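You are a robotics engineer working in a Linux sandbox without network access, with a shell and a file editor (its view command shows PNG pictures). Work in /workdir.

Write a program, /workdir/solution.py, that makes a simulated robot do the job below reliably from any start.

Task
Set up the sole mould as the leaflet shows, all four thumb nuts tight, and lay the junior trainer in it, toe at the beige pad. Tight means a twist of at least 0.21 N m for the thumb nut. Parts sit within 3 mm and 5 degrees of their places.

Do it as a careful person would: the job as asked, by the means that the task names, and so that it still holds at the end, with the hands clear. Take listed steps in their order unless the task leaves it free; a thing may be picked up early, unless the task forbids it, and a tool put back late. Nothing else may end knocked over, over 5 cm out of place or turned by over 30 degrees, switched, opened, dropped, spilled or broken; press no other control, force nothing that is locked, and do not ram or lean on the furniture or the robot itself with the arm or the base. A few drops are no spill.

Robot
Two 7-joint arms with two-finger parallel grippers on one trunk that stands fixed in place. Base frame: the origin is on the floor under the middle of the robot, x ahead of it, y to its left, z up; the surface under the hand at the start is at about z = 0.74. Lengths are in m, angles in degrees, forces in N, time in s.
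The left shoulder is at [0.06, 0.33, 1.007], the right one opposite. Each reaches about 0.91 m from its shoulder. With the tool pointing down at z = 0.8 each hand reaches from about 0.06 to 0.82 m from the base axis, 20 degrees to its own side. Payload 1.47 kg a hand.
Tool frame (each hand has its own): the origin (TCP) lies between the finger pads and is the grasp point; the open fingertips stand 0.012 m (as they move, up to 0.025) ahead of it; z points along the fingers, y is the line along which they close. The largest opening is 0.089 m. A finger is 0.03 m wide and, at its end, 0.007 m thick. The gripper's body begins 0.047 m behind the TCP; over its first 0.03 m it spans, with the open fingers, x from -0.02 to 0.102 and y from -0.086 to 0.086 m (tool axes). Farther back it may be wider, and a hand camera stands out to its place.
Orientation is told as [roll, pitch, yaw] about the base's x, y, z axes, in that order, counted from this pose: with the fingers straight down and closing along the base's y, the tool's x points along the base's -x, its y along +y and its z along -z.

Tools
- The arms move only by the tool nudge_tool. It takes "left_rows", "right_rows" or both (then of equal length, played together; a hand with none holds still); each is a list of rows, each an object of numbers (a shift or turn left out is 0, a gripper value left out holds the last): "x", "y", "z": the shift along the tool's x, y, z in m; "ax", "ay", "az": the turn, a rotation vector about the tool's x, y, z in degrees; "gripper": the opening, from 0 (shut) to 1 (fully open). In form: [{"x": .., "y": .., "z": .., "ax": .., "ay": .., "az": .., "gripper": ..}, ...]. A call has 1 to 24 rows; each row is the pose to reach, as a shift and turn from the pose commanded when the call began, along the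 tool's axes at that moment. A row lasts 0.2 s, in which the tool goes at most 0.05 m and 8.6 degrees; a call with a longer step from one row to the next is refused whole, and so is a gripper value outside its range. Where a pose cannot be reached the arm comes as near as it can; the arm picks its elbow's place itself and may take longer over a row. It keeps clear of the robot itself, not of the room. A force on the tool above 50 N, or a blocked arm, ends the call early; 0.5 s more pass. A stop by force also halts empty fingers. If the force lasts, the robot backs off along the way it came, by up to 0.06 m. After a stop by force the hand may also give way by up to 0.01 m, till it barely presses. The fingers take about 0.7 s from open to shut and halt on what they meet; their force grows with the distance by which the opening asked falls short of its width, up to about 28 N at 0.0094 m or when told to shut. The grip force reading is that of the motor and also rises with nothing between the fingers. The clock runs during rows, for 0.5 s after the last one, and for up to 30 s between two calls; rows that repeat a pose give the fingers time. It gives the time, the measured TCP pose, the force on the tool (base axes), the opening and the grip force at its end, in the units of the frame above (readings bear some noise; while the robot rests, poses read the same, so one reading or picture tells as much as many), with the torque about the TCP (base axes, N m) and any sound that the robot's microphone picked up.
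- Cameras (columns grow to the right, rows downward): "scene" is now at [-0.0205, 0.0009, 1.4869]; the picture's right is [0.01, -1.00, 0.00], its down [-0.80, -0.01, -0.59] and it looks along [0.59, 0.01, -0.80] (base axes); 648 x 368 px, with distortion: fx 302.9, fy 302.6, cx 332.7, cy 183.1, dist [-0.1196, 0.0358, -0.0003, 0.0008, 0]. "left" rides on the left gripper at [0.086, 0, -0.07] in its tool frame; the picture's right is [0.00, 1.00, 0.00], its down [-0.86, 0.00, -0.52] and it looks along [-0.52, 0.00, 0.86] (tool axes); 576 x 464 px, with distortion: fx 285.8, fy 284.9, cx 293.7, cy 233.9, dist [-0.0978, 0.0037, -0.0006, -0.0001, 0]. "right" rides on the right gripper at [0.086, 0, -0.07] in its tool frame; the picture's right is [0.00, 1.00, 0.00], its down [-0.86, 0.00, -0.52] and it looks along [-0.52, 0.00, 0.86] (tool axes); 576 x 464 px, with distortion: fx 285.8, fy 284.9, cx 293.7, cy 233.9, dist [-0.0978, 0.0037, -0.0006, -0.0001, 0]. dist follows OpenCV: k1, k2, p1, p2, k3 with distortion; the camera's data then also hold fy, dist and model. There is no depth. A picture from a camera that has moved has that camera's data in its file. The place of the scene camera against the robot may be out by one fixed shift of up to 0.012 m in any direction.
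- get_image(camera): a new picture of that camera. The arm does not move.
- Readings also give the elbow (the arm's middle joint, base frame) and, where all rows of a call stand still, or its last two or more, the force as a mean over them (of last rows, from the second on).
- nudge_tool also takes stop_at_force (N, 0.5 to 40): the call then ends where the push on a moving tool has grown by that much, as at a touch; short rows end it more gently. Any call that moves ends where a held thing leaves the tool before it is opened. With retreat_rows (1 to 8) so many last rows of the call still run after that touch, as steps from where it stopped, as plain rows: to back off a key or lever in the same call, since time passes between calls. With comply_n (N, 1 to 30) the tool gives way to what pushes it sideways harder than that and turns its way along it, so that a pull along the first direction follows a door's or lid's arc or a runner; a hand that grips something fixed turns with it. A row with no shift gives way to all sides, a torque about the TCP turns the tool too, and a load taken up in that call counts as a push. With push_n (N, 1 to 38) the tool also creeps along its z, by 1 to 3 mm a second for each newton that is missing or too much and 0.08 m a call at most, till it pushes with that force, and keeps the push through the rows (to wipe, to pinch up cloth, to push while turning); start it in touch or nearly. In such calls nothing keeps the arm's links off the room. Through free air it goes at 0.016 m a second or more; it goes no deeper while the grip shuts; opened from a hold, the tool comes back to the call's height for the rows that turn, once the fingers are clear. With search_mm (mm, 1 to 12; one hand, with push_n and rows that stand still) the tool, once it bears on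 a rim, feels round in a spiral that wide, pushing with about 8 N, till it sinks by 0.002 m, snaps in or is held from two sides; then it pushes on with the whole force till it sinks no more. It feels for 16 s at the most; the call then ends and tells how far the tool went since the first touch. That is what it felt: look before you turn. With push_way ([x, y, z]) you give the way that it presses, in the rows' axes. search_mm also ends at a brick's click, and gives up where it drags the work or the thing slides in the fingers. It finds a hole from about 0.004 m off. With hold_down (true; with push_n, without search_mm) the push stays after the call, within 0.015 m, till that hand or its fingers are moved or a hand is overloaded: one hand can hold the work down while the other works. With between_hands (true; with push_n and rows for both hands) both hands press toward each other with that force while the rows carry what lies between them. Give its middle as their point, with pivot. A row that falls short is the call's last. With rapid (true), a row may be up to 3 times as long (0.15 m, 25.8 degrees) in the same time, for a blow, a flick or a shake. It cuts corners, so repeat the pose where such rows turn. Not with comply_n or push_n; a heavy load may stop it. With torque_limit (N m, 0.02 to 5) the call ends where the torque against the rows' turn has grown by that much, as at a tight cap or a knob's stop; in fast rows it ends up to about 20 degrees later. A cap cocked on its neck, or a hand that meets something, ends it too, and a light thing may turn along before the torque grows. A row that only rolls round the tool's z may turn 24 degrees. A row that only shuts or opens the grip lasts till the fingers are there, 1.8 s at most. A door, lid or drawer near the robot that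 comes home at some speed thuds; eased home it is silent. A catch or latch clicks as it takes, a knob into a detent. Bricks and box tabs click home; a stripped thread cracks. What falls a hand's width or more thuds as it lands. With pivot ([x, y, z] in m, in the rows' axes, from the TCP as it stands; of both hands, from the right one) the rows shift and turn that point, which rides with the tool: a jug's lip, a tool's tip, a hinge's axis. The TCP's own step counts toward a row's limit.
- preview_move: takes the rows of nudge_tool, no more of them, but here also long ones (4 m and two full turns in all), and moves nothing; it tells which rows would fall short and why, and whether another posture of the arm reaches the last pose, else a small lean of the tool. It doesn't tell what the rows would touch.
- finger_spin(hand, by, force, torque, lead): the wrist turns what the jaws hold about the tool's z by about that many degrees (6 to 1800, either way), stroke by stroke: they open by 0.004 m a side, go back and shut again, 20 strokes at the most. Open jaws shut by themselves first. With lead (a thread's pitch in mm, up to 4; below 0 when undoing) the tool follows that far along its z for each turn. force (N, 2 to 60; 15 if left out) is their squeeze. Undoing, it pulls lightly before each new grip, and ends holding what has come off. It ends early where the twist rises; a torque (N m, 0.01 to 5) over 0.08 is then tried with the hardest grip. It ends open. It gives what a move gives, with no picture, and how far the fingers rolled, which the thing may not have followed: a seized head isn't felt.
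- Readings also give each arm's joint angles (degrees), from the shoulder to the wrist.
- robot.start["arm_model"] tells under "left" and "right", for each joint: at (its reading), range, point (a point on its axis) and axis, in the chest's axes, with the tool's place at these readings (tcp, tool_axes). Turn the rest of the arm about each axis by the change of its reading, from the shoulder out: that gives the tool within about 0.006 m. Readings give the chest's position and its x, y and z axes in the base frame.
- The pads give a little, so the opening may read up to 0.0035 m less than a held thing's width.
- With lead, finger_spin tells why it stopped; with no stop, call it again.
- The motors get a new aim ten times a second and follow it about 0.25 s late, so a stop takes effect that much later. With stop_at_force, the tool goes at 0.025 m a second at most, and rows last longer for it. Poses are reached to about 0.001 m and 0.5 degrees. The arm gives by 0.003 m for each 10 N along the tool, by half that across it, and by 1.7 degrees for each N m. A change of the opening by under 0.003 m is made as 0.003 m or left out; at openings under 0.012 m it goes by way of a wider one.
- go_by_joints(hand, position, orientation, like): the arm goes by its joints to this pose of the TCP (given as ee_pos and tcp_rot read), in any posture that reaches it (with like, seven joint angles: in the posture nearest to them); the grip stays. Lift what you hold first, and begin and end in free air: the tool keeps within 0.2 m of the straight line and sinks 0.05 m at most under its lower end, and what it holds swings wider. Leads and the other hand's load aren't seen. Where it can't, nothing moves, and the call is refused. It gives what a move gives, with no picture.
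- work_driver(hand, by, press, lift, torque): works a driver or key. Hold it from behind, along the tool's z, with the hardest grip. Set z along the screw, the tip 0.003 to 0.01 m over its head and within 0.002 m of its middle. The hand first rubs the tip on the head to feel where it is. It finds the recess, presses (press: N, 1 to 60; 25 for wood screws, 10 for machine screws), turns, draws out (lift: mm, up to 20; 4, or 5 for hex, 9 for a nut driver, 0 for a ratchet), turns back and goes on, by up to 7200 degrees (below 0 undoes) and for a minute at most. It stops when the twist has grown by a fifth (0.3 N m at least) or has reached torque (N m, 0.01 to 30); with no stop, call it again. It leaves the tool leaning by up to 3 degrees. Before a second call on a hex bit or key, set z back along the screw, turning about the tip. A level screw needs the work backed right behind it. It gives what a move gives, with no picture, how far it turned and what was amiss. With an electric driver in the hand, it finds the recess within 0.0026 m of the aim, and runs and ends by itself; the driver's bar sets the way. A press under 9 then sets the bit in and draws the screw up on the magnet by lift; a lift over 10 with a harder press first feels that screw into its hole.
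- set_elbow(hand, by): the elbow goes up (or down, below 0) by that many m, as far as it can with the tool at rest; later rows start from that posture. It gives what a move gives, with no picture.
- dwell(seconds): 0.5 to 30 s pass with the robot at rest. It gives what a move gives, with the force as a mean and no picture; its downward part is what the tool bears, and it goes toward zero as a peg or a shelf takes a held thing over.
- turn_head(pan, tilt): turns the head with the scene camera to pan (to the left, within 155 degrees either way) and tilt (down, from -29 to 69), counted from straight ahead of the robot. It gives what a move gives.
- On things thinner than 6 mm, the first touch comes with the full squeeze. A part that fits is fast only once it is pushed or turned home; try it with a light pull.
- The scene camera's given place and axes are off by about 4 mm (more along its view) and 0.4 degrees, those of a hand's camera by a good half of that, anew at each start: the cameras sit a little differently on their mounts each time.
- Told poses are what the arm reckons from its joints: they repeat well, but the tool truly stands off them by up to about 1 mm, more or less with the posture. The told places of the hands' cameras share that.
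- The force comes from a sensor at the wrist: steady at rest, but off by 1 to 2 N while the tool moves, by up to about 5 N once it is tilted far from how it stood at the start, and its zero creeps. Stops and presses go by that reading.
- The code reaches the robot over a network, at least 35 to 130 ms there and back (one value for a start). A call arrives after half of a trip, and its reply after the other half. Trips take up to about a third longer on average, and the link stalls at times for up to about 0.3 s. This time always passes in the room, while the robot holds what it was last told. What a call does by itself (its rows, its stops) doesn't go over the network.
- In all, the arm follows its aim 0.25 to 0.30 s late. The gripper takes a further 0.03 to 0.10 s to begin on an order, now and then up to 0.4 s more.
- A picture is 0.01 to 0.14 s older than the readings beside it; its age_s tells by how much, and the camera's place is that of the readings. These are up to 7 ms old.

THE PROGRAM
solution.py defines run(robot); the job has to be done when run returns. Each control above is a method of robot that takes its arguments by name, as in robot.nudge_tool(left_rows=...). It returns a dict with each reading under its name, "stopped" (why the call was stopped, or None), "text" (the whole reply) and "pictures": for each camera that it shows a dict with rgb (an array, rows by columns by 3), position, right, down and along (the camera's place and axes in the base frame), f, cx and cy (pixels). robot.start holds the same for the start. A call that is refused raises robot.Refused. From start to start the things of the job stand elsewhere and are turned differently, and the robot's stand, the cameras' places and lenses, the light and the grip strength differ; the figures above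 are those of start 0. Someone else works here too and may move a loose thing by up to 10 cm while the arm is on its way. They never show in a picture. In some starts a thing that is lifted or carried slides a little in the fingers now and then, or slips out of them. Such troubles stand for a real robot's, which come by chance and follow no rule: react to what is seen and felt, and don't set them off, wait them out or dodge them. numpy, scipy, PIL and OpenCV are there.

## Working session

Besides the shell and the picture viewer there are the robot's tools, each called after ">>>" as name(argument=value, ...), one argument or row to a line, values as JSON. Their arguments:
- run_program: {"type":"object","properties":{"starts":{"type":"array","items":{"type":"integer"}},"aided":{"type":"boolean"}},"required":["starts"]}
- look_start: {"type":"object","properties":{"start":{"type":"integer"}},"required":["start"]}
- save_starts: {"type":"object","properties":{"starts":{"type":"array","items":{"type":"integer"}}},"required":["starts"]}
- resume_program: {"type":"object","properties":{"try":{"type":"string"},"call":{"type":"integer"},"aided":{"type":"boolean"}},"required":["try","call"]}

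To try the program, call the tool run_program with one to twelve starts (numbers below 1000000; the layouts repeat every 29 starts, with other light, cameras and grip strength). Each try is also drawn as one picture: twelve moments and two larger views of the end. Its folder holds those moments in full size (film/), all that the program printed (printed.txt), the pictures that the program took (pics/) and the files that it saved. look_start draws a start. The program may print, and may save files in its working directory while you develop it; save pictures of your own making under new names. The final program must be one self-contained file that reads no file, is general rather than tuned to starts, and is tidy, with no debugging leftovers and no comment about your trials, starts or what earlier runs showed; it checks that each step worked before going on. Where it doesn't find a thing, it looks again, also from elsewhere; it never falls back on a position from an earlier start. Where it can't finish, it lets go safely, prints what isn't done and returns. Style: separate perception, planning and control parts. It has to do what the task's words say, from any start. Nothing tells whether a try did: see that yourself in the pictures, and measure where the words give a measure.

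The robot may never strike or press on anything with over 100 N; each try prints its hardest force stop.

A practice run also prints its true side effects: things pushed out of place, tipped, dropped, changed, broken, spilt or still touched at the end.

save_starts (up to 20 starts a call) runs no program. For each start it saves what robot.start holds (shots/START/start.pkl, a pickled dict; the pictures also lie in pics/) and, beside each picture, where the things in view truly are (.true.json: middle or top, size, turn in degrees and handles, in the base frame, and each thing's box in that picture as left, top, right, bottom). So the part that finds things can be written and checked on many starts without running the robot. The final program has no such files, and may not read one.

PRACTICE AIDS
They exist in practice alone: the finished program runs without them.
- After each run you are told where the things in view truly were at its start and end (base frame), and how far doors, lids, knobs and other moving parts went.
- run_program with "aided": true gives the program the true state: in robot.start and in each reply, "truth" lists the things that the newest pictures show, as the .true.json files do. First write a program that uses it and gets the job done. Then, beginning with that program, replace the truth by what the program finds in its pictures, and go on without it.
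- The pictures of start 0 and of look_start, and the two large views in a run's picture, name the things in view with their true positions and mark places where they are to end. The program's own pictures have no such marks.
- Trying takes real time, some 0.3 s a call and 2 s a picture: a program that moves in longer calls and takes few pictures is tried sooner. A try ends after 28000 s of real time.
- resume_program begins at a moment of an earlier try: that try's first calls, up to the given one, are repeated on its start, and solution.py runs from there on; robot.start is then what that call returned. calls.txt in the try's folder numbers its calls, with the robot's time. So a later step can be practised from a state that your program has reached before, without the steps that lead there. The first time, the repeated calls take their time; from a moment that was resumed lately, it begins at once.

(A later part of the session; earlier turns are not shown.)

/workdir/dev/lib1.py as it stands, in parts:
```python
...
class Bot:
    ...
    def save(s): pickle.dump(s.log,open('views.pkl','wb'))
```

>>> run_program(
  starts=[271,247,248,249,250,251,252,254,255,256,257,258],
)

```text
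start 271: the program ran to its end; ended at 1031 s after 590 calls; force stops 0; side effects: none; picture: runs/041_start271/film.png
truly, at the start (base frame, m): brown sole pad middle [0.507, -0.199, 0.745], turned -85.0 degrees; wall block middle [0.715, 0.284, 0.752], turned 61.0 degrees; wall block middle [0.743, 0.346, 0.752], turned -145.0 degrees; wall block middle [0.754, -0.039, 0.752], turned 112.0 degrees; wall block middle [0.753, 0.488, 0.752], turned 135.0 degrees; wall block middle [0.68, 0.449, 0.752], turned -65.0 degrees; wall block middle [0.855, 0.547, 0.752], turned -27.0 degrees; slotted cover middle [0.613, -0.049, 0.744], turned -91.0 degrees; slotted cover middle [0.632, -0.112, 0.744], turned -97.0 degrees; yellow side pad middle [0.402, -0.021, 0.765], turned -119.0 degrees; yellow side pad middle [0.439, -0.104, 0.765], turned -84.0 degrees; grey heel pad middle [0.411, 0.298, 0.761], turned -48.0 degrees; beige toe pad middle [0.563, 0.295, 0.761], turned -87.0 degrees; heel clamp plate middle [0.686, 0.589, 0.743], turned 88.0 degrees; toe clamp plate middle [0.556, 0.474, 0.752], turned 176.0 degrees; junior trainer middle [0.581, -0.329, 0.791], turned 98.0 degrees
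truly, at the end (base frame, m): brown sole pad middle [0.555, 0.11, 0.763], turned -90.0 degrees; wall block middle [0.597, 0.029, 0.77], turned 90.0 degrees; wall block middle [0.514, 0.191, 0.77], turned -90.0 degrees; wall block middle [0.597, 0.191, 0.77], turned 91.0 degrees; wall block middle [0.556, 0.029, 0.77], turned 90.0 degrees; wall block middle [0.555, 0.191, 0.77], turned -90.0 degrees; wall block middle [0.513, 0.029, 0.77], turned -90.0 degrees; slotted cover middle [0.556, 0.028, 0.786], turned -90.0 degrees; slotted cover middle [0.556, 0.191, 0.786], turned -90.0 degrees; yellow side pad middle [0.555, 0.164, 0.783], turned -90.0 degrees; yellow side pad middle [0.555, 0.056, 0.783], turned -90.0 degrees; grey heel pad middle [0.433, 0.11, 0.779], turned -90.0 degrees; beige toe pad middle [0.677, 0.109, 0.779], turned -90.0 degrees; heel clamp plate middle [0.434, 0.11, 0.803], turned -90.0 degrees; toe clamp plate middle [0.677, 0.11, 0.803], turned -90.0 degrees; junior trainer middle [0.555, 0.109, 0.819], turned -90.0 degrees
The mould is set up and the trainer lies in it.

start 247: the program ran to its end; ended at 1035 s after 614 calls; force stops 0; side effects: none; picture: runs/041_start247/film.png
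truly, at the start (base frame, m): brown sole pad middle [0.469, -0.313, 0.745], turned -95.0 degrees; wall block middle [0.656, 0.207, 0.752], turned -39.0 degrees; wall block middle [0.796, 0.397, 0.752], turned 173.0 degrees; wall block middle [0.778, 0.161, 0.752], turned 20.0 degrees; wall block middle [0.643, 0.152, 0.752], turned 100.0 degrees; wall block middle [0.702, 0.43, 0.752], turned 6.0 degrees; wall block middle [0.593, 0.469, 0.752], turned 23.0 degrees; slotted cover middle [0.678, -0.158, 0.744], turned -91.0 degrees; slotted cover middle [0.627, -0.21, 0.744], turned -90.0 degrees; yellow side pad middle [0.427, -0.129, 0.765], turned 66.0 degrees; yellow side pad middle [0.44, -0.228, 0.765], turned -92.0 degrees; grey heel pad middle [0.408, 0.206, 0.761], turned -90.0 degrees; beige toe pad middle [0.533, 0.215, 0.761], turned -96.0 degrees; heel clamp plate middle [0.444, 0.431, 0.752], turned -110.0 degrees; toe clamp plate middle [0.569, 0.358, 0.755], turned -93.0 degrees; junior trainer middle [0.603, -0.485, 0.791], turned -112.0 degrees
truly, at the end (base frame, m): brown sole pad middle [0.556, 0.01, 0.763], turned -90.0 degrees; wall block middle [0.556, -0.072, 0.77], turned -90.0 degrees; wall block middle [0.514, 0.091, 0.77], turned 90.0 degrees; wall block middle [0.597, 0.091, 0.77], turned 90.0 degrees; wall block middle [0.555, 0.091, 0.77], turned 90.0 degrees; wall block middle [0.597, -0.071, 0.77], turned -91.0 degrees; wall block middle [0.513, -0.071, 0.77], turned -90.0 degrees; slotted cover middle [0.556, 0.091, 0.786], turned -90.0 degrees; slotted cover middle [0.555, -0.071, 0.786], turned -90.0 degrees; yellow side pad middle [0.556, 0.064, 0.783], turned 90.0 degrees; yellow side pad middle [0.556, -0.044, 0.783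], turned -90.0 degrees; grey heel pad middle [0.434, 0.009, 0.779], turned -90.0 degrees; beige toe pad middle [0.677, 0.01, 0.779], turned -90.0 degrees; heel clamp plate middle [0.434, 0.009, 0.803], turned -90.0 degrees; toe clamp plate middle [0.677, 0.01, 0.803], turned -90.0 degrees; junior trainer middle [0.556, 0.009, 0.819], turned -90.0 degrees
The mould is set up and the trainer lies in it.

start 248: the program ran to its end; ended at 1128 s after 612 calls; force stops 0; side effects: none; picture: runs/041_start248/film.png
truly, at the start (base frame, m): brown sole pad middle [0.48, -0.24, 0.745], turned -92.0 degrees; wall block middle [0.769, 0.073, 0.752], turned 161.0 degrees; wall block middle [0.85, 0.389, 0.752], turned 101.0 degrees; wall block middle [0.733, 0.453, 0.752], turned 41.0 degrees; wall block middle [0.42, 0.522, 0.752], turned -50.0 degrees; wall block middle [0.742, 0.213, 0.752], turned 54.0 degrees; wall block middle [0.729, 0.51, 0.752], turned -18.0 degrees; slotted cover middle [0.651, -0.108, 0.744], turned -93.0 degrees; slotted cover middle [0.631, -0.163, 0.744], turned -93.0 degrees; yellow side pad middle [0.468, -0.096, 0.765], turned -90.0 degrees; yellow side pad middle [0.415, -0.162, 0.765], turned -77.0 degrees; grey heel pad middle [0.413, 0.244, 0.761], turned -43.0 degrees; beige toe pad middle [0.613, 0.273, 0.761], turned 9.0 degrees; heel clamp plate middle [0.424, 0.4, 0.755], turned -88.0 degrees; toe clamp plate middle [0.605, 0.454, 0.755], turned 136.0 degrees; junior trainer middle [0.465, -0.425, 0.791], turned 175.0 degrees
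truly, at the end (base frame, m): brown sole pad middle [0.555, 0.06, 0.763], turned -90.0 degrees; wall block middle [0.514, 0.14, 0.77], turned 90.0 degrees; wall block middle [0.513, -0.021, 0.77], turned 90.0 degrees; wall block middle [0.597, -0.022, 0.77], turned 90.0 degrees; wall block middle [0.555, 0.14, 0.77], turned -90.0 degrees; wall block middle [0.596, 0.141, 0.77], turned 90.0 degrees; wall block middle [0.555, -0.021, 0.77], turned -90.0 degrees; slotted cover middle [0.555, 0.14, 0.786], turned -90.0 degrees; slotted cover middle [0.555, -0.022, 0.786], turned -90.0 degrees; yellow side pad middle [0.556, 0.006, 0.783], turned -90.0 degrees; yellow side pad middle [0.555, 0.113, 0.783], turned -90.0 degrees; grey heel pad middle [0.434, 0.06, 0.779], turned -91.0 degrees; beige toe pad middle [0.676, 0.059, 0.779], turned -90.0 degrees; heel clamp plate middle [0.434, 0.06, 0.803], turned -90.0 degrees; toe clamp plate middle [0.676, 0.06, 0.803], turned -90.0 degrees; junior trainer middle [0.556, 0.061, 0.819], turned -90.0 degrees
The mould is set up and the trainer lies in it.

start 249: the program ran to its end; ended at 1249 s after 665 calls; force stops 0; side effects: none; picture: runs/041_start249/film.png
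truly, at the start (base frame, m): brown sole pad middle [0.473, -0.312, 0.745], turned -89.0 degrees; wall block middle [0.685, 0.509, 0.752], turned -43.0 degrees; wall block middle [0.846, 0.405, 0.752], turned 47.0 degrees; wall block middle [0.78, 0.042, 0.752], turned -172.0 degrees; wall block middle [0.721, 0.236, 0.752], turned 54.0 degrees; wall block middle [0.705, 0.173, 0.752], turned -81.0 degrees; wall block middle [0.745, 0.43, 0.752], turned 18.0 degrees; slotted cover middle [0.656, -0.147, 0.744], turned -102.0 degrees; slotted cover middle [0.631, -0.212, 0.744], turned -90.0 degrees; yellow side pad middle [0.47, -0.152, 0.765], turned -89.0 degrees; yellow side pad middle [0.446, -0.219, 0.765], turned -87.0 degrees; grey heel pad middle [0.465, 0.235, 0.761], turned -92.0 degrees; beige toe pad middle [0.595, 0.196, 0.761], turned -86.0 degrees; heel clamp plate middle [0.441, 0.528, 0.743], turned -37.0 degrees; toe clamp plate middle [0.625, 0.383, 0.751], turned 0.0 degrees; junior trainer middle [0.471, -0.46, 0.791], turned 90.0 degrees
truly, at the end (base frame, m): brown sole pad middle [0.555, 0.01, 0.763], turned -90.0 degrees; wall block middle [0.556, -0.072, 0.77], turned -90.0 degrees; wall block middle [0.597, -0.071, 0.77], turned 90.0 degrees; wall block middle [0.513, 0.091, 0.77], turned 90.0 degrees; wall block middle [0.597, 0.091, 0.77], turned 91.0 degrees; wall block middle [0.555, 0.091, 0.77], turned -90.0 degrees; wall block middle [0.514, -0.071, 0.77], turned -90.0 degrees; slotted cover middle [0.555, 0.092, 0.786], turned -90.0 degrees; slotted cover middle [0.555, -0.071, 0.786], turned -90.0 degrees; yellow side pad middle [0.555, -0.045, 0.783], turned -90.0 degrees; yellow side pad middle [0.555, 0.064, 0.783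], turned -90.0 degrees; grey heel pad middle [0.433, 0.01, 0.779], turned -90.0 degrees; beige toe pad middle [0.676, 0.01, 0.779], turned -90.0 degrees; heel clamp plate middle [0.433, 0.01, 0.803], turned -90.0 degrees; toe clamp plate middle [0.677, 0.01, 0.803], turned -90.0 degrees; junior trainer middle [0.555, 0.011, 0.819], turned -90.0 degrees
The mould is set up and the trainer lies in it.

start 250: the program ran to its end; ended at 1031 s after 598 calls; force stops 0; side effects: none; picture: runs/041_start250/film.png
truly, at the start (base frame, m): brown sole pad middle [0.481, -0.286, 0.745], turned -90.0 degrees; wall block middle [0.813, 0.314, 0.752], turned 11.0 degrees; wall block middle [0.715, 0.179, 0.752], turned -91.0 degrees; wall block middle [0.71, 0.331, 0.752], turned 104.0 degrees; wall block middle [0.764, 0.063, 0.752], turned -126.0 degrees; wall block middle [0.737, 0.238, 0.752], turned 83.0 degrees; wall block middle [0.715, 0.396, 0.752], turned -141.0 degrees; slotted cover middle [0.58, -0.139, 0.744], turned -76.0 degrees; slotted cover middle [0.627, -0.21, 0.744], turned -90.0 degrees; yellow side pad middle [0.412, -0.126, 0.765], turned 108.0 degrees; yellow side pad middle [0.457, -0.213, 0.765], turned -96.0 degrees; grey heel pad middle [0.408, 0.204, 0.761], turned -94.0 degrees; beige toe pad middle [0.593, 0.215, 0.761], turned -125.0 degrees; heel clamp plate middle [0.413, 0.338, 0.752], turned -90.0 degrees; toe clamp plate middle [0.559, 0.491, 0.749], turned 57.0 degrees; junior trainer middle [0.541, -0.475, 0.791], turned 70.0 degrees
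truly, at the end (base frame, m): brown sole pad middle [0.555, 0.01, 0.763], turned -90.0 degrees; wall block middle [0.513, -0.071, 0.77], turned -90.0 degrees; wall block middle [0.597, 0.091, 0.77], turned -89.0 degrees; wall block middle [0.556, -0.071, 0.77], turned 90.0 degrees; wall block middle [0.513, 0.091, 0.77], turned -90.0 degrees; wall block middle [0.554, 0.091, 0.77], turned 90.0 degrees; wall block middle [0.597, -0.071, 0.77], turned -90.0 degrees; slotted cover middle [0.556, -0.071, 0.786], turned -90.0 degrees; slotted cover middle [0.556, 0.091, 0.786], turned -90.0 degrees; yellow side pad middle [0.556, 0.064, 0.783], turned 90.0 degrees; yellow side pad middle [0.554, -0.044, 0.783], turned -90.0 degrees; grey heel pad middle [0.433, 0.01, 0.779], turned -90.0 degrees; beige toe pad middle [0.677, 0.01, 0.779], turned -90.0 degrees; heel clamp plate middle [0.435, 0.01, 0.803], turned -90.0 degrees; toe clamp plate middle [0.676, 0.011, 0.803], turned -90.0 degrees; junior trainer middle [0.555, 0.01, 0.819], turned -90.0 degrees
The mould is set up and the trainer lies in it.

start 251: the program ran to its end; ended at 1274 s after 679 calls; force stops 0; side effects: none; picture: runs/041_start251/film.png
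truly, at the start (base frame, m): brown sole pad middle [0.507, -0.339, 0.745], turned -91.0 degrees; wall block middle [0.848, 0.291, 0.752], turned 173.0 degrees; wall block middle [0.788, 0.313, 0.752], turned 158.0 degrees; wall block middle [0.735, 0.177, 0.752], turned -75.0 degrees; wall block middle [0.619, 0.251, 0.752], turned 86.0 degrees; wall block middle [0.694, 0.095, 0.752], turned 140.0 degrees; wall block middle [0.759, 0.089, 0.752], turned 128.0 degrees; slotted cover middle [0.639, -0.185, 0.744], turned -93.0 degrees; slotted cover middle [0.618, -0.246, 0.744], turned -87.0 degrees; yellow side pad middle [0.441, -0.191, 0.765], turned -91.0 degrees; yellow side pad middle [0.435, -0.253, 0.765], turned -104.0 degrees; grey heel pad middle [0.431, 0.154, 0.761], turned -165.0 degrees; beige toe pad middle [0.582, 0.154, 0.761], turned -170.0 degrees; heel clamp plate middle [0.409, 0.461, 0.752], turned -44.0 degrees; toe clamp plate middle [0.597, 0.36, 0.752], turned -4.0 degrees; junior trainer middle [0.529, -0.456, 0.791], turned -100.0 degrees
truly, at the end (base frame, m): brown sole pad middle [0.555, -0.04, 0.763], turned -90.0 degrees; wall block middle [0.514, 0.041, 0.77], turned 90.0 degrees; wall block middle [0.597, -0.121, 0.77], turned 90.0 degrees; wall block middle [0.556, -0.121, 0.77], turned -90.0 degrees; wall block middle [0.555, 0.041, 0.77], turned 90.0 degrees; wall block middle [0.514, -0.122, 0.77], turned 90.0 degrees; wall block middle [0.597, 0.041, 0.77], turned 90.0 degrees; slotted cover middle [0.555, 0.041, 0.786], turned -90.0 degrees; slotted cover middle [0.555, -0.121, 0.786], turned -90.0 degrees; yellow side pad middle [0.556, 0.014, 0.783], turned -90.0 degrees; yellow side pad middle [0.556, -0.094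, 0.783], turned -90.0 degrees; grey heel pad middle [0.434, -0.039, 0.779], turned -90.0 degrees; beige toe pad middle [0.676, -0.04, 0.779], turned -90.0 degrees; heel clamp plate middle [0.435, -0.041, 0.803], turned -90.0 degrees; toe clamp plate middle [0.676, -0.039, 0.803], turned -90.0 degrees; junior trainer middle [0.557, -0.04, 0.819], turned -90.0 degrees
The mould is set up and the trainer lies in it.

start 252: the program ran to its end; ended at 1650 s after 821 calls; force stops 0; side effects: none; picture: runs/041_start252/film.png
truly, at the start (base frame, m): brown sole pad middle [0.529, -0.289, 0.745], turned -90.0 degrees; wall block middle [0.744, 0.32, 0.752], turned -135.0 degrees; wall block middle [0.765, 0.207, 0.752], turned -138.0 degrees; wall block middle [0.856, 0.384, 0.752], turned 103.0 degrees; wall block middle [0.85, 0.292, 0.752], turned 115.0 degrees; wall block middle [0.504, 0.517, 0.752], turned 142.0 degrees; wall block middle [0.742, 0.531, 0.752], turned 121.0 degrees; slotted cover middle [0.723, -0.14, 0.744], turned 93.0 degrees; slotted cover middle [0.71, -0.216, 0.744], turned -93.0 degrees; yellow side pad middle [0.471, -0.122, 0.765], turned 70.0 degrees; yellow side pad middle [0.53, -0.196, 0.765], turned -75.0 degrees; grey heel pad middle [0.469, 0.205, 0.761], turned 154.0 degrees; beige toe pad middle [0.671, 0.21, 0.761], turned 92.0 degrees; heel clamp plate middle [0.491, 0.367, 0.755], turned -74.0 degrees; toe clamp plate middle [0.611, 0.413, 0.755], turned -76.0 degrees; junior trainer middle [0.598, -0.47, 0.791], turned 162.0 degrees
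truly, at the end (base frame, m): brown sole pad middle [0.605, 0.01, 0.763], turned -90.0 degrees; wall block middle [0.647, -0.071, 0.77], turned -90.0 degrees; wall block middle [0.647, 0.09, 0.77], turned -90.0 degrees; wall block middle [0.564, 0.091, 0.77], turned -90.0 degrees; wall block middle [0.563, -0.072, 0.77], turned 90.0 degrees; wall block middle [0.604, 0.091, 0.77], turned 90.0 degrees; wall block middle [0.605, -0.071, 0.77], turned 90.0 degrees; slotted cover middle [0.605, 0.091, 0.786], turned 90.0 degrees; slotted cover middle [0.604, -0.072, 0.786], turned -90.0 degrees; yellow side pad middle [0.606, 0.064, 0.783], turned 90.0 degrees; yellow side pad middle [0.605, -0.044, 0.783], turned -90.0 degrees; grey heel pad middle [0.484, 0.01, 0.779], turned -90.0 degrees; beige toe pad middle [0.726, 0.011, 0.779], turned -90.0 degrees; heel clamp plate middle [0.484, 0.01, 0.803], turned -90.0 degrees; toe clamp plate middle [0.726, 0.011, 0.803], turned -90.0 degrees; junior trainer middle [0.605, 0.01, 0.819], turned -90.0 degrees
The mould is set up and the trainer lies in it.

start 254: the program ran to its end; ended at 1101 s after 621 calls; force stops 0; side effects: none; picture: runs/041_start254/film.png
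truly, at the start (base frame, m): brown sole pad middle [0.495, -0.19, 0.745], turned -90.0 degrees; wall block middle [0.826, 0.47, 0.752], turned -169.0 degrees; wall block middle [0.754, 0.405, 0.752], turned -44.0 degrees; wall block middle [0.736, 0.671, 0.752], turned -73.0 degrees; wall block middle [0.488, 0.621, 0.752], turned 132.0 degrees; wall block middle [0.666, 0.279, 0.752], turned -20.0 degrees; wall block middle [0.669, 0.334, 0.752], turned 45.0 degrees; slotted cover middle [0.67, -0.069, 0.744], turned 112.0 degrees; slotted cover middle [0.833, -0.249, 0.744], turned 127.0 degrees; yellow side pad middle [0.481, -0.057, 0.765], turned -95.0 degrees; yellow side pad middle [0.453, -0.123, 0.765], turned -93.0 degrees; grey heel pad middle [0.417, 0.318, 0.761], turned 15.0 degrees; beige toe pad middle [0.563, 0.312, 0.761], turned -80.0 degrees; heel clamp plate middle [0.408, 0.457, 0.75], turned -176.0 degrees; toe clamp plate middle [0.658, 0.519, 0.743], turned -55.0 degrees; junior trainer middle [0.507, -0.358, 0.791], turned -135.0 degrees
truly, at the end (base frame, m): brown sole pad middle [0.555, 0.11, 0.763], turned -90.0 degrees; wall block middle [0.514, 0.029, 0.77], turned 90.0 degrees; wall block middle [0.556, 0.029, 0.77], turned -90.0 degrees; wall block middle [0.597, 0.191, 0.77], turned -90.0 degrees; wall block middle [0.555, 0.191, 0.77], turned 90.0 degrees; wall block middle [0.597, 0.029, 0.77], turned -90.0 degrees; wall block middle [0.513, 0.191, 0.77], turned 91.0 degrees; slotted cover middle [0.555, 0.029, 0.786], turned 90.0 degrees; slotted cover middle [0.556, 0.192, 0.786], turned 90.0 degrees; yellow side pad middle [0.555, 0.056, 0.783], turned -90.0 degrees; yellow side pad middle [0.555, 0.164, 0.783],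 turned -90.0 degrees; grey heel pad middle [0.435, 0.11, 0.779], turned -90.0 degrees; beige toe pad middle [0.676, 0.11, 0.779], turned -90.0 degrees; heel clamp plate middle [0.433, 0.11, 0.803], turned -90.0 degrees; toe clamp plate middle [0.676, 0.11, 0.803], turned -90.0 degrees; junior trainer middle [0.556, 0.11, 0.819], turned -90.0 degrees
The mould is set up and the trainer lies in it.

start 255: the program ran to its end; ended at 1321 s after 666 calls; force stops 0; side effects: none; picture: runs/041_start255/film.png
truly, at the start (base frame, m): brown sole pad middle [0.492, -0.238, 0.745], turned -97.0 degrees; wall block middle [0.738, 0.249, 0.752], turned -163.0 degrees; wall block middle [0.722, 0.557, 0.752], turned -114.0 degrees; wall block middle [0.806, 0.336, 0.752], turned -14.0 degrees; wall block middle [0.702, 0.333, 0.752], turned 147.0 degrees; wall block middle [0.581, 0.572, 0.752], turned 44.0 degrees; wall block middle [0.742, 0.413, 0.752], turned -80.0 degrees; slotted cover middle [0.622, -0.101, 0.744], turned -103.0 degrees; slotted cover middle [0.752, -0.044, 0.744], turned -2.0 degrees; yellow side pad middle [0.428, -0.079, 0.765], turned -96.0 degrees; yellow side pad middle [0.434, -0.156, 0.765], turned -88.0 degrees; grey heel pad middle [0.414, 0.254, 0.761], turned 9.0 degrees; beige toe pad middle [0.562, 0.256, 0.761], turned -74.0 degrees; heel clamp plate middle [0.429, 0.513, 0.75], turned 166.0 degrees; toe clamp plate middle [0.601, 0.424, 0.755], turned -88.0 degrees; junior trainer middle [0.481, -0.389, 0.791], turned -111.0 degrees
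truly, at the end (base frame, m): brown sole pad middle [0.555, 0.06, 0.763], turned -90.0 degrees; wall block middle [0.513, -0.022, 0.77], turned 90.0 degrees; wall block middle [0.597, -0.021, 0.77], turned -90.0 degrees; wall block middle [0.513, 0.141, 0.77], turned -90.0 degrees; wall block middle [0.555, -0.021, 0.77], turned 90.0 degrees; wall block middle [0.596, 0.141, 0.77], turned -90.0 degrees; wall block middle [0.555, 0.141, 0.77], turned -90.0 degrees; slotted cover middle [0.555, -0.021, 0.786], turned -90.0 degrees; slotted cover middle [0.555, 0.141, 0.786], turned -90.0 degrees; yellow side pad middle [0.555, 0.114, 0.783], turned -90.0 degrees; yellow side pad middle [0.555, 0.006, 0.783], turned -90.0 degrees; grey heel pad middle [0.434, 0.06, 0.779], turned -90.0 degrees; beige toe pad middle [0.676, 0.06, 0.779], turned -90.0 degrees; heel clamp plate middle [0.434, 0.06, 0.803], turned -90.0 degrees; toe clamp plate middle [0.676, 0.06, 0.803], turned -90.0 degrees; junior trainer middle [0.556, 0.059, 0.819], turned -90.0 degrees
The mould is set up and the trainer lies in it.

start 256: the program ran to its end; ended at 1401 s after 749 calls; force stops 0; side effects: none; picture: runs/041_start256/film.png
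truly, at the start (base frame, m): brown sole pad middle [0.538, -0.225, 0.745], turned -89.0 degrees; wall block middle [0.771, 0.352, 0.752], turned -175.0 degrees; wall block middle [0.722, 0.247, 0.752], turned -180.0 degrees; wall block middle [0.866, 0.33, 0.752], turned -48.0 degrees; wall block middle [0.753, 0.307, 0.752], turned 90.0 degrees; wall block middle [0.809, 0.447, 0.752], turned 115.0 degrees; wall block middle [0.415, 0.354, 0.752], turned 171.0 degrees; slotted cover middle [0.726, -0.085, 0.744], turned 101.0 degrees; slotted cover middle [0.646, -0.152, 0.744], turned -88.0 degrees; yellow side pad middle [0.494, -0.079, 0.765], turned -96.0 degrees; yellow side pad middle [0.476, -0.141, 0.765], turned -75.0 degrees; grey heel pad middle [0.452, 0.231, 0.761], turned -161.0 degrees; beige toe pad middle [0.617, 0.229, 0.761], turned 169.0 degrees; heel clamp plate middle [0.512, 0.516, 0.75], turned -24.0 degrees; toe clamp plate middle [0.703, 0.583, 0.743], turned 148.0 degrees; junior trainer middle [0.557, -0.409, 0.791], turned -58.0 degrees
truly, at the end (base frame, m): brown sole pad middle [0.606, 0.06, 0.763], turned -90.0 degrees; wall block middle [0.562, -0.021, 0.77], turned 90.0 degrees; wall block middle [0.605, 0.141, 0.77], turned 90.0 degrees; wall block middle [0.563, 0.14, 0.77], turned 90.0 degrees; wall block middle [0.647, -0.021, 0.77], turned 90.0 degrees; wall block middle [0.646, 0.141, 0.77], turned 90.0 degrees; wall block middle [0.605, -0.021, 0.77], turned 90.0 degrees; slotted cover middle [0.606, 0.14, 0.786], turned 90.0 degrees; slotted cover middle [0.606, -0.021, 0.786], turned -90.0 degrees; yellow side pad middle [0.606, 0.006, 0.783], turned -90.0 degrees; yellow side pad middle [0.606, 0.113, 0.783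], turned -90.0 degrees; grey heel pad middle [0.484, 0.06, 0.779], turned -90.0 degrees; beige toe pad middle [0.726, 0.06, 0.779], turned -89.0 degrees; heel clamp plate middle [0.484, 0.059, 0.803], turned -90.0 degrees; toe clamp plate middle [0.726, 0.06, 0.803], turned -90.0 degrees; junior trainer middle [0.605, 0.06, 0.819], turned -90.0 degrees
The mould is set up and the trainer lies in it.

start 257: the program ran to its end; ended at 1318 s after 685 calls; force stops 0; side effects: none; picture: runs/041_start257/film.png
truly, at the start (base frame, m): brown sole pad middle [0.545, -0.19, 0.745], turned -90.0 degrees; wall block middle [0.732, 0.278, 0.752], turned 126.0 degrees; wall block middle [0.801, 0.296, 0.752], turned -122.0 degrees; wall block middle [0.817, 0.471, 0.752], turned -17.0 degrees; wall block middle [0.724, 0.372, 0.752], turned -84.0 degrees; wall block middle [0.777, 0.35, 0.752], turned 142.0 degrees; wall block middle [0.68, 0.57, 0.752], turned -73.0 degrees; slotted cover middle [0.806, -0.068, 0.744], turned 175.0 degrees; slotted cover middle [0.66, -0.112, 0.744], turned -96.0 degrees; yellow side pad middle [0.559, -0.053, 0.765], turned -94.0 degrees; yellow side pad middle [0.484, -0.108, 0.765], turned -85.0 degrees; grey heel pad middle [0.467, 0.308, 0.761], turned -46.0 degrees; beige toe pad middle [0.615, 0.319, 0.761], turned -88.0 degrees; heel clamp plate middle [0.476, 0.587, 0.743], turned 56.0 degrees; toe clamp plate middle [0.687, 0.474, 0.755], turned -90.0 degrees; junior trainer middle [0.6, -0.379, 0.791], turned 174.0 degrees
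truly, at the end (base frame, m): brown sole pad middle [0.605, 0.11, 0.763], turned -90.0 degrees; wall block middle [0.605, 0.029, 0.77], turned 90.0 degrees; wall block middle [0.563, 0.19, 0.77], turned -90.0 degrees; wall block middle [0.563, 0.028, 0.77], turned -90.0 degrees; wall block middle [0.605, 0.191, 0.77], turned -90.0 degrees; wall block middle [0.647, 0.029, 0.77], turned 90.0 degrees; wall block middle [0.647, 0.191, 0.77], turned -90.0 degrees; slotted cover middle [0.605, 0.191, 0.786], turned 90.0 degrees; slotted cover middle [0.605, 0.029, 0.786], turned -90.0 degrees; yellow side pad middle [0.605, 0.056, 0.783], turned -90.0 degrees; yellow side pad middle [0.606, 0.164, 0.783], turned -90.0 degrees; grey heel pad middle [0.484, 0.111, 0.779], turned -90.0 degrees; beige toe pad middle [0.726, 0.11, 0.779], turned -90.0 degrees; heel clamp plate middle [0.484, 0.109, 0.803], turned -90.0 degrees; toe clamp plate middle [0.726, 0.11, 0.803], turned -90.0 degrees; junior trainer middle [0.605, 0.109, 0.819], turned -90.0 degrees
The mould is set up and the trainer lies in it.

start 258: the program ran to its end; ended at 1052 s after 611 calls; force stops 0; side effects: none; picture: runs/041_start258/film.png
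truly, at the start (base frame, m): brown sole pad middle [0.509, -0.287, 0.745], turned -88.0 degrees; wall block middle [0.774, 0.063, 0.752], turned 145.0 degrees; wall block middle [0.719, 0.229, 0.752], turned -34.0 degrees; wall block middle [0.712, 0.171, 0.752], turned -166.0 degrees; wall block middle [0.81, 0.327, 0.752], turned -134.0 degrees; wall block middle [0.665, 0.546, 0.752], turned -100.0 degrees; wall block middle [0.666, 0.456, 0.752], turned 15.0 degrees; slotted cover middle [0.672, -0.149, 0.744], turned -96.0 degrees; slotted cover middle [0.642, -0.215, 0.744], turned -91.0 degrees; yellow side pad middle [0.473, -0.133, 0.765], turned -92.0 degrees; yellow side pad middle [0.414, -0.2, 0.765], turned -91.0 degrees; grey heel pad middle [0.443, 0.198, 0.761], turned -14.0 degrees; beige toe pad middle [0.593, 0.19, 0.761], turned -75.0 degrees; heel clamp plate middle [0.425, 0.37, 0.755], turned -69.0 degrees; toe clamp plate middle [0.612, 0.338, 0.757], turned -177.0 degrees; junior trainer middle [0.497, -0.448, 0.791], turned 119.0 degrees
truly, at the end (base frame, m): brown sole pad middle [0.555, 0.01, 0.763], turned -90.0 degrees; wall block middle [0.513, -0.071, 0.77], turned -90.0 degrees; wall block middle [0.554, -0.071, 0.77], turned -90.0 degrees; wall block middle [0.513, 0.091, 0.77], turned -90.0 degrees; wall block middle [0.597, 0.091, 0.77], turned -90.0 degrees; wall block middle [0.555, 0.091, 0.77], turned -90.0 degrees; wall block middle [0.596, -0.071, 0.77], turned -90.0 degrees; slotted cover middle [0.554, 0.09, 0.786], turned -90.0 degrees; slotted cover middle [0.555, -0.072, 0.786], turned -90.0 degrees; yellow side pad middle [0.554, -0.045, 0.783], turned -90.0 degrees; yellow side pad middle [0.555, 0.063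, 0.783], turned -90.0 degrees; grey heel pad middle [0.434, 0.011, 0.779], turned -90.0 degrees; beige toe pad middle [0.677, 0.009, 0.779], turned -90.0 degrees; heel clamp plate middle [0.435, 0.011, 0.803], turned -90.0 degrees; toe clamp plate middle [0.677, 0.01, 0.803], turned -90.0 degrees; junior trainer middle [0.554, 0.011, 0.819], turned -89.0 degrees
The mould is set up and the trainer lies in it.
```

```bash
cd /workdir; cp solution.py dev/solution_good_041.py; ls -d */ | head -50; ls runs 2>/dev/null | tail -20; cat dev/seq.py; cat dev/pm.py; wc solution.py
```

```text
dev/
pics/
runs/
shots/
start0/
tmp/
037_start243
037_start244
037_start245
037_start246
037_start253
038_start242
039_start242
040_start242
041_start247
041_start248
041_start249
041_start250
041_start251
041_start252
041_start254
041_start255
041_start256
041_start257
041_start258
041_start271
import sys,json,glob,os
run=sys.argv[1]; d='/workdir/runs/'+run
L=[l.split() for l in open(d+'/calls.txt')]
fs=sorted((f for f in glob.glob(f'{d}/pics/*.json') if '/000_' not in f),key=lambda f:int(os.path.basename(f).split('_')[0]))
prev=0; buf=[]; k=0
for l in L:
    n,t,name=int(l[0]),float(l[1]),l[3]
    if name=='get_image':
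        f=fs[k]; k+=1; j=json.load(open(f))
        print(n,f'{t:.0f}s',os.path.basename(f).split('_')[1][0],[round(v,3) for v in j['position']],'<-',' '.join(buf)); buf=[]
    else: buf.append(f'{t-prev:.1f}' + ('J' if name!='nudge_tool' else ''))
    prev=t
print(buf)
import sys,glob,os
from PIL import Image, ImageDraw
run=sys.argv[1]; sel=[int(a) for a in sys.argv[2].split(',')]
crop=tuple(int(a) for a in sys.argv[3].split(',')) if len(sys.argv)>3 else (0,0,576,464)
d='/workdir/runs/'+run
L=[l.split() for l in open(d+'/calls.txt')]
fs=sorted((f for f in glob.glob(f'{d}/pics/*.png') if '/000_' not in f),key=lambda f:int(os.path.basename(f).split('_')[0]))
P=dict(zip([int(l[0]) for l in L if l[3]=='get_image'],fs))
w=432; h=int(w*(crop[3]-crop[1])/(crop[2]-crop[0])); n=min(4,len(sel))
W=Image.new('RGB',(w*n,h*((len(sel)+n-1)//n)))
for i,c in enumerate(sel):
    im=Image.open(P[c]).convert('RGB').crop(crop).resize((w,h),Image.LANCZOS); ImageDraw.Draw(im).text((5,5),str(c),fill=(255,255,0))
    W.paste(im,(w*(i%n),h*(i//n)))
W.save('/workdir/tmp/pm.png')
  2216  13440 108626 solution.py
```

```bash
cd /workdir; for r in runs/041_*; do b=$(basename $r); echo "== $b calls $(wc -l < $r/calls.txt) images $(grep -c get_image $r/calls.txt) t $(tail -1 $r/calls.txt | awk '{print $2}')"; python3 dev/seq.py $b | awk '{ if ($6 ~ /^1\.01/) printf "%s%s ", $1,$3 } END {print ""}'; cat $r/printed.txt | tail -8; done; ls runs/041_start252
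```

```text
== 041_start247 calls 614 images 126 t 1035.4
15l 33r 37r 
The mould is set up and the trainer lies in it.
== 041_start248 calls 612 images 123 t 1128.0
14l 18l 33r 
The mould is set up and the trainer lies in it.
== 041_start249 calls 665 images 124 t 1248.9
15l 19l 33r 37r 
The mould is set up and the trainer lies in it.
== 041_start250 calls 598 images 123 t 1031.2
15l 19l 33r 
The mould is set up and the trainer lies in it.
== 041_start251 calls 679 images 131 t 1274.2
15l 19l 33r 37r 78l 80l 82l 
The mould is set up and the trainer lies in it.
== 041_start252 calls 821 images 150 t 1649.9
15l 19l 33r 37r 91r 93r 95r 343r 345r 347r 390r 392r 394r 421r 423r 425r 
The mould is set up and the trainer lies in it.
== 041_start254 calls 621 images 127 t 1101.2
14l 18l 36r 
The mould is set up and the trainer lies in it.
== 041_start255 calls 666 images 136 t 1321.1
14l 18l 32r 36r 90r 92r 94r 230r 232r 234r 
The mould is set up and the trainer lies in it.
== 041_start256 calls 749 images 131 t 1400.6
15l 19l 33r 37r 94l 96l 98l 
The mould is set up and the trainer lies in it.
== 041_start257 calls 685 images 130 t 1317.8
14l 18l 33r 37r 200r 202r 204r 
The mould is set up and the trainer lies in it.
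== 041_start258 calls 611 images 129 t 1051.5
15l 19l 34r 38r 
The mould is set up and the trainer lies in it.
== 041_start271 calls 590 images 123 t 1030.5
19l 33r 37r 
The mould is set up and the trainer lies in it.
calls.txt
film
film.png
pics
printed.txt
solution.py
```

```bash
cd /workdir; python3 dev/seq.py 041_start252 | awk '$1>=55 && $1<=110 || $1>=310 && $1<=450' | cut -c1-170; cmp solution.py runs/041_start252/solution.py && echo same
```

```text
55 124s r [0.646, 0.009, 0.897] <- 1.0 1.4
58 132s l [0.557, 0.585, 0.927] <- 4.7 3.0
60 134s l [0.557, 0.584, 0.868] <- 1.8
66 143s l [0.689, 0.091, 0.895] <- 0.9 1.6 1.2 1.4 3.9
69 147s l [0.69, 0.091, 0.866] <- 1.1 2.2
72 149s l [0.689, 0.09, 0.911] <- 1.0 1.4
74 153s l [0.798, 0.563, 0.941] <- 3.8
76 155s l [0.804, 0.567, 0.88] <- 2.0
82 166s l [0.68, -0.071, 0.91] <- 0.8 1.8 1.2 1.4 5.1
85 167s l [0.679, -0.071, 0.897] <- 1.0 0.4
91 179s r [0.597, -0.17, 1.012] <- 0.9 1.2 1.4 4.6 4.1
93 184s r [0.696, -0.029, 1.012] <- 4.9
95 189s r [0.524, -0.016, 1.012] <- 4.9
100 231s l [0.519, -0.04, 1.043] <- 33.2 1.4 5.9 1.6
102 236s l [0.69, -0.041, 1.043] <- 4.8
104 241s l [0.605, 0.108, 1.043] <- 4.9
106 247s l [0.792, 0.177, 0.95] <- 6.0
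108 250s l [0.804, 0.164, 0.893] <- 2.7
311 555s l [0.69, -0.042, 1.043] <- 4.9
313 560s l [0.606, 0.108, 1.043] <- 4.9
316 574s r [0.792, -0.29, 0.923] <- 10.1 3.8
318 577s r [0.792, -0.29, 0.862] <- 2.1
324 585s r [0.53, 0.022, 0.938] <- 0.9 1.8 1.0 1.4 3.3
327 588s r [0.531, 0.022, 0.913] <- 1.1 1.8
330 590s r [0.53, 0.022, 0.958] <- 1.0 1.4
332 595s r [0.826, -0.452, 0.936] <- 4.7
334 598s r [0.835, -0.452, 0.877] <- 2.6
343 612s r [0.686, -0.509, 1.012] <- 1.6 2.0 1.0 1.5 0.8 1.3 1.4 4.6
345 617s r [0.845, -0.448, 1.013] <- 4.9
347 622s r [0.712, -0.341, 1.013] <- 4.8
351 635s l [0.519, -0.04, 1.045] <- 6.0 5.5 1.6
353 640s l [0.69, -0.041, 1.043] <- 4.9
355 645s l [0.606, 0.108, 1.043] <- 4.8
358 660s r [0.834, -0.377, 0.936] <- 9.9 4.4
360 662s r [0.842, -0.379, 0.878] <- 1.9
366 673s r [0.519, 0.076, 0.95] <- 1.6 2.0 1.5 1.4 4.5
373 680s r [0.518, 0.075, 0.925] <- 1.0 1.7 0.9 1.2 0.9 1.4
376 682s r [0.517, 0.075, 0.969] <- 1.0 1.4
378 688s r [0.818, -0.558, 0.944] <- 5.3
380 691s r [0.833, -0.565, 0.887] <- 2.6
390 706s r [0.69, -0.494, 1.013] <- 1.6 1.8 1.2 1.4 1.9 0.8 1.0 1.6 4.4
392 711s r [0.849, -0.426, 1.012] <- 4.9
394 716s r [0.711, -0.324, 1.013] <- 4.9
398 730s l [0.518, -0.039, 1.044] <- 6.4 5.5 1.6
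400 735s l [0.69, -0.041, 1.043] <- 4.9
402 740s l [0.605, 0.108, 1.044] <- 4.9
407 759s r [0.751, -0.345, 0.862] <- 10.1 2.1J 5.9 0.8
409 761s r [0.765, -0.371, 0.811] <- 2.0
419 779s r [0.584, -0.258, 0.92] <- 0.9 2.0 1.2 1.4 5.7 3.2 1.2 1.0 1.4
421 782s r [0.524, -0.377, 1.013] <- 3.0
423 787s r [0.664, -0.281, 1.013] <- 4.9
425 792s r [0.509, -0.207, 1.012] <- 4.9
428 818s r [0.489, -0.432, 0.889] <- 22.5 3.4
430 820s r [0.506, -0.401, 0.842] <- 1.9
439 836s r [0.546, -0.262, 0.922] <- 0.9 3.8 1.5 1.4 4.7 1.2 1.3 1.4
441 840s r [0.774, -0.474, 0.946] <- 3.4
443 843s r [0.779, -0.49, 0.889] <- 2.6
449 853s r [0.809, -0.028, 0.962] <- 1.6 2.1 1.4 1.4 3.4
same
```

```bash
cd /workdir; for s in 251:45:100 255:60:110 255:200:255 256:60:115 257:170:220; do IFS=: read a b c <<< "$s"; echo "== $a"; python3 dev/seq.py 041_start$a | awk -v b=$b -v c=$c '$1>=b && $1<=c' | cut -c1-150; done
```

```text
== 251
49 117s r [0.696, -0.039, 0.873] <- 0.8 1.8 1.7 1.4 3.6
52 120s r [0.697, -0.039, 0.837] <- 1.2 2.0
55 123s r [0.697, -0.04, 0.882] <- 1.1 1.4
58 131s l [0.705, 0.245, 0.948] <- 4.5 3.7
60 133s l [0.704, 0.245, 0.887] <- 1.8
66 142s l [0.64, 0.042, 0.895] <- 0.9 2.6 1.2 1.4 2.7
69 146s l [0.639, 0.041, 0.866] <- 1.0 2.2
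72 148s l [0.638, 0.041, 0.912] <- 1.0 1.4
74 151s l [0.819, 0.201, 0.928] <- 2.8
76 153s l [0.818, 0.2, 0.869] <- 1.9
78 159s l [0.668, 0.105, 1.013] <- 5.8
80 164s l [0.831, 0.156, 1.013] <- 4.9
82 169s l [0.707, 0.272, 1.013] <- 4.9
84 177s l [0.818, 0.2, 0.928] <- 8.0
86 180s l [0.819, 0.199, 0.87] <- 2.7
92 189s l [0.642, -0.12, 0.895] <- 1.6 1.8 1.0 1.5 3.3
95 192s l [0.64, -0.12, 0.867] <- 1.0 2.3
98 195s l [0.639, -0.121, 0.911] <- 1.1 1.4
100 198s l [0.792, 0.115, 0.949] <- 3.2
== 255
65 146s l [0.641, 0.139, 0.895] <- 1.6 1.9 1.0 1.4 3.3
68 149s l [0.64, 0.139, 0.866] <- 1.0 2.0
71 152s l [0.64, 0.139, 0.912] <- 1.1 1.4
73 155s l [0.75, 0.403, 0.929] <- 3.3
75 158s l [0.749, 0.405, 0.869] <- 2.7
81 168s l [0.639, -0.023, 0.895] <- 1.7 1.9 1.2 1.6 3.5
84 171s l [0.639, -0.023, 0.878] <- 1.2 1.5
90 183s r [0.558, -0.122, 1.013] <- 0.8 1.3 1.5 4.5 4.1
92 188s r [0.639, 0.029, 1.013] <- 4.9
94 193s r [0.467, 0.024, 1.013] <- 4.9
99 233s l [0.47, 0.007, 1.044] <- 31.0 1.6 6.0 1.6
101 238s l [0.641, 0.012, 1.044] <- 4.9
103 243s l [0.551, 0.158, 1.043] <- 4.9
105 249s l [0.552, 0.601, 0.95] <- 5.7
107 251s l [0.54, 0.612, 0.892] <- 1.9
== 255
201 388s r [0.639, -0.021, 0.924] <- 1.0 1.4
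203 393s r [0.751, -0.042, 0.934] <- 4.8
205 395s r [0.752, -0.026, 0.882] <- 2.6
211 406s r [0.571, 0.141, 0.932] <- 1.7 1.8 1.7 1.5 4.3
214 410s r [0.573, 0.141, 0.903] <- 1.0 2.1
217 412s r [0.572, 0.141, 0.948] <- 1.0 1.4
219 415s r [0.51, -0.088, 0.955] <- 2.9
221 417s r [0.511, -0.086, 0.894] <- 2.0
230 430s r [0.434, -0.177, 1.013] <- 0.8 1.9 1.2 1.5 0.8 1.0 1.4 3.7
232 435s r [0.507, -0.022, 1.013] <- 4.9
234 440s r [0.337, -0.036, 1.012] <- 4.9
239 456s l [0.47, 0.007, 1.044] <- 6.7 1.8 6.1 1.6
241 461s l [0.642, 0.011, 1.043] <- 4.9
243 466s l [0.552, 0.157, 1.044] <- 4.9
246 475s r [0.517, -0.153, 0.954] <- 5.2 4.1
248 477s r [0.517, -0.153, 0.895] <- 1.9
254 485s r [0.638, 0.007, 0.943] <- 0.9 2.0 1.3 1.4 2.5
== 256
60 135s l [0.428, 0.438, 0.868] <- 2.1
66 144s l [0.689, -0.023, 0.895] <- 0.9 1.6 1.2 1.5 4.5
69 148s l [0.689, -0.021, 0.866] <- 1.0 2.1
72 150s l [0.689, -0.022, 0.911] <- 1.0 1.6
74 155s l [0.721, 0.332, 0.948] <- 4.4
76 158s l [0.722, 0.331, 0.89] <- 2.7
82 169s l [0.69, 0.141, 0.911] <- 1.7 2.9 1.2 1.5 4.1
85 173s l [0.69, 0.141, 0.867] <- 1.2 2.3
88 175s l [0.69, 0.141, 0.913] <- 1.0 1.5
90 179s l [0.845, 0.465, 0.949] <- 3.5
92 181s l [0.86, 0.471, 0.889] <- 2.0
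94 187s l [0.711, 0.344, 1.013] <- 5.5
96 192s l [0.845, 0.451, 1.013] <- 4.9
98 196s l [0.685, 0.512, 1.013] <- 4.8
100 205s l [0.845, 0.465, 0.95] <- 8.4
102 208s l [0.86, 0.47, 0.893] <- 2.7
108 217s l [0.704, 0.141, 0.943] <- 1.7 1.8 1.1 1.4 3.3
111 221s l [0.702, 0.141, 0.891] <- 1.5 2.2
114 224s l [0.702, 0.141, 0.935] <- 1.1 1.4
== 257
170 283s r [0.745, -0.121, 0.913] <- 4.7 4.6
172 286s r [0.747, -0.122, 0.854] <- 2.1
178 293s r [0.692, 0.027, 0.909] <- 0.9 1.6 1.2 1.4 2.2
181 296s r [0.691, 0.027, 0.88] <- 1.0 2.0
184 298s r [0.691, 0.027, 0.925] <- 1.0 1.4
186 303s r [0.8, -0.092, 0.942] <- 4.6
188 305s r [0.81, -0.055, 0.895] <- 2.1
193 310s r [0.81, -0.056, 0.918] <- 0.8 1.4 1.3 1.5
198 320s r [0.761, -0.094, 0.924] <- 4.7 1.9 1.0 1.4
200 324s r [0.698, -0.196, 1.013] <- 4.1
202 329s r [0.809, -0.065, 1.013] <- 4.9
204 334s r [0.64, -0.034, 1.013] <- 4.9
207 341s r [0.788, -0.105, 0.934] <- 6.4 1.2
209 343s r [0.802, -0.113, 0.876] <- 2.0
215 352s r [0.664, 0.189, 0.933] <- 0.8 1.5 1.2 1.4 3.7
218 356s r [0.664, 0.19, 0.903] <- 1.1 2.4
```

```bash
cd /workdir; python3 dev/pm.py 041_start252 76,82,85,91,334,343,360,366,380,390,409,421,430,443,449,358; cp tmp/pm.png tmp/a252.png
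python3 dev/pm.py 041_start251 74,76,78,86; cp tmp/pm.png tmp/b1.png
python3 dev/pm.py 041_start255 75,81,84,90,219,221,230,246; cp tmp/pm.png tmp/b2.png
python3 dev/pm.py 041_start256 90,92,94,102; cp tmp/pm.png tmp/b3.png
python3 dev/pm.py 041_start257 188,193,198,207; cp tmp/pm.png tmp/b4.png
python3 -c "
from PIL import Image
ims=[Image.open(f'/workdir/tmp/b{i}.png') for i in (1,2,3,4)]
W=Image.new('RGB',(ims[0].width,sum(i.height for i in ims))); y=0
for i in ims: W.paste(i,(0,y)); y+=i.height
W.save('/workdir/tmp/b.png')"
```

```text
(no output)
```

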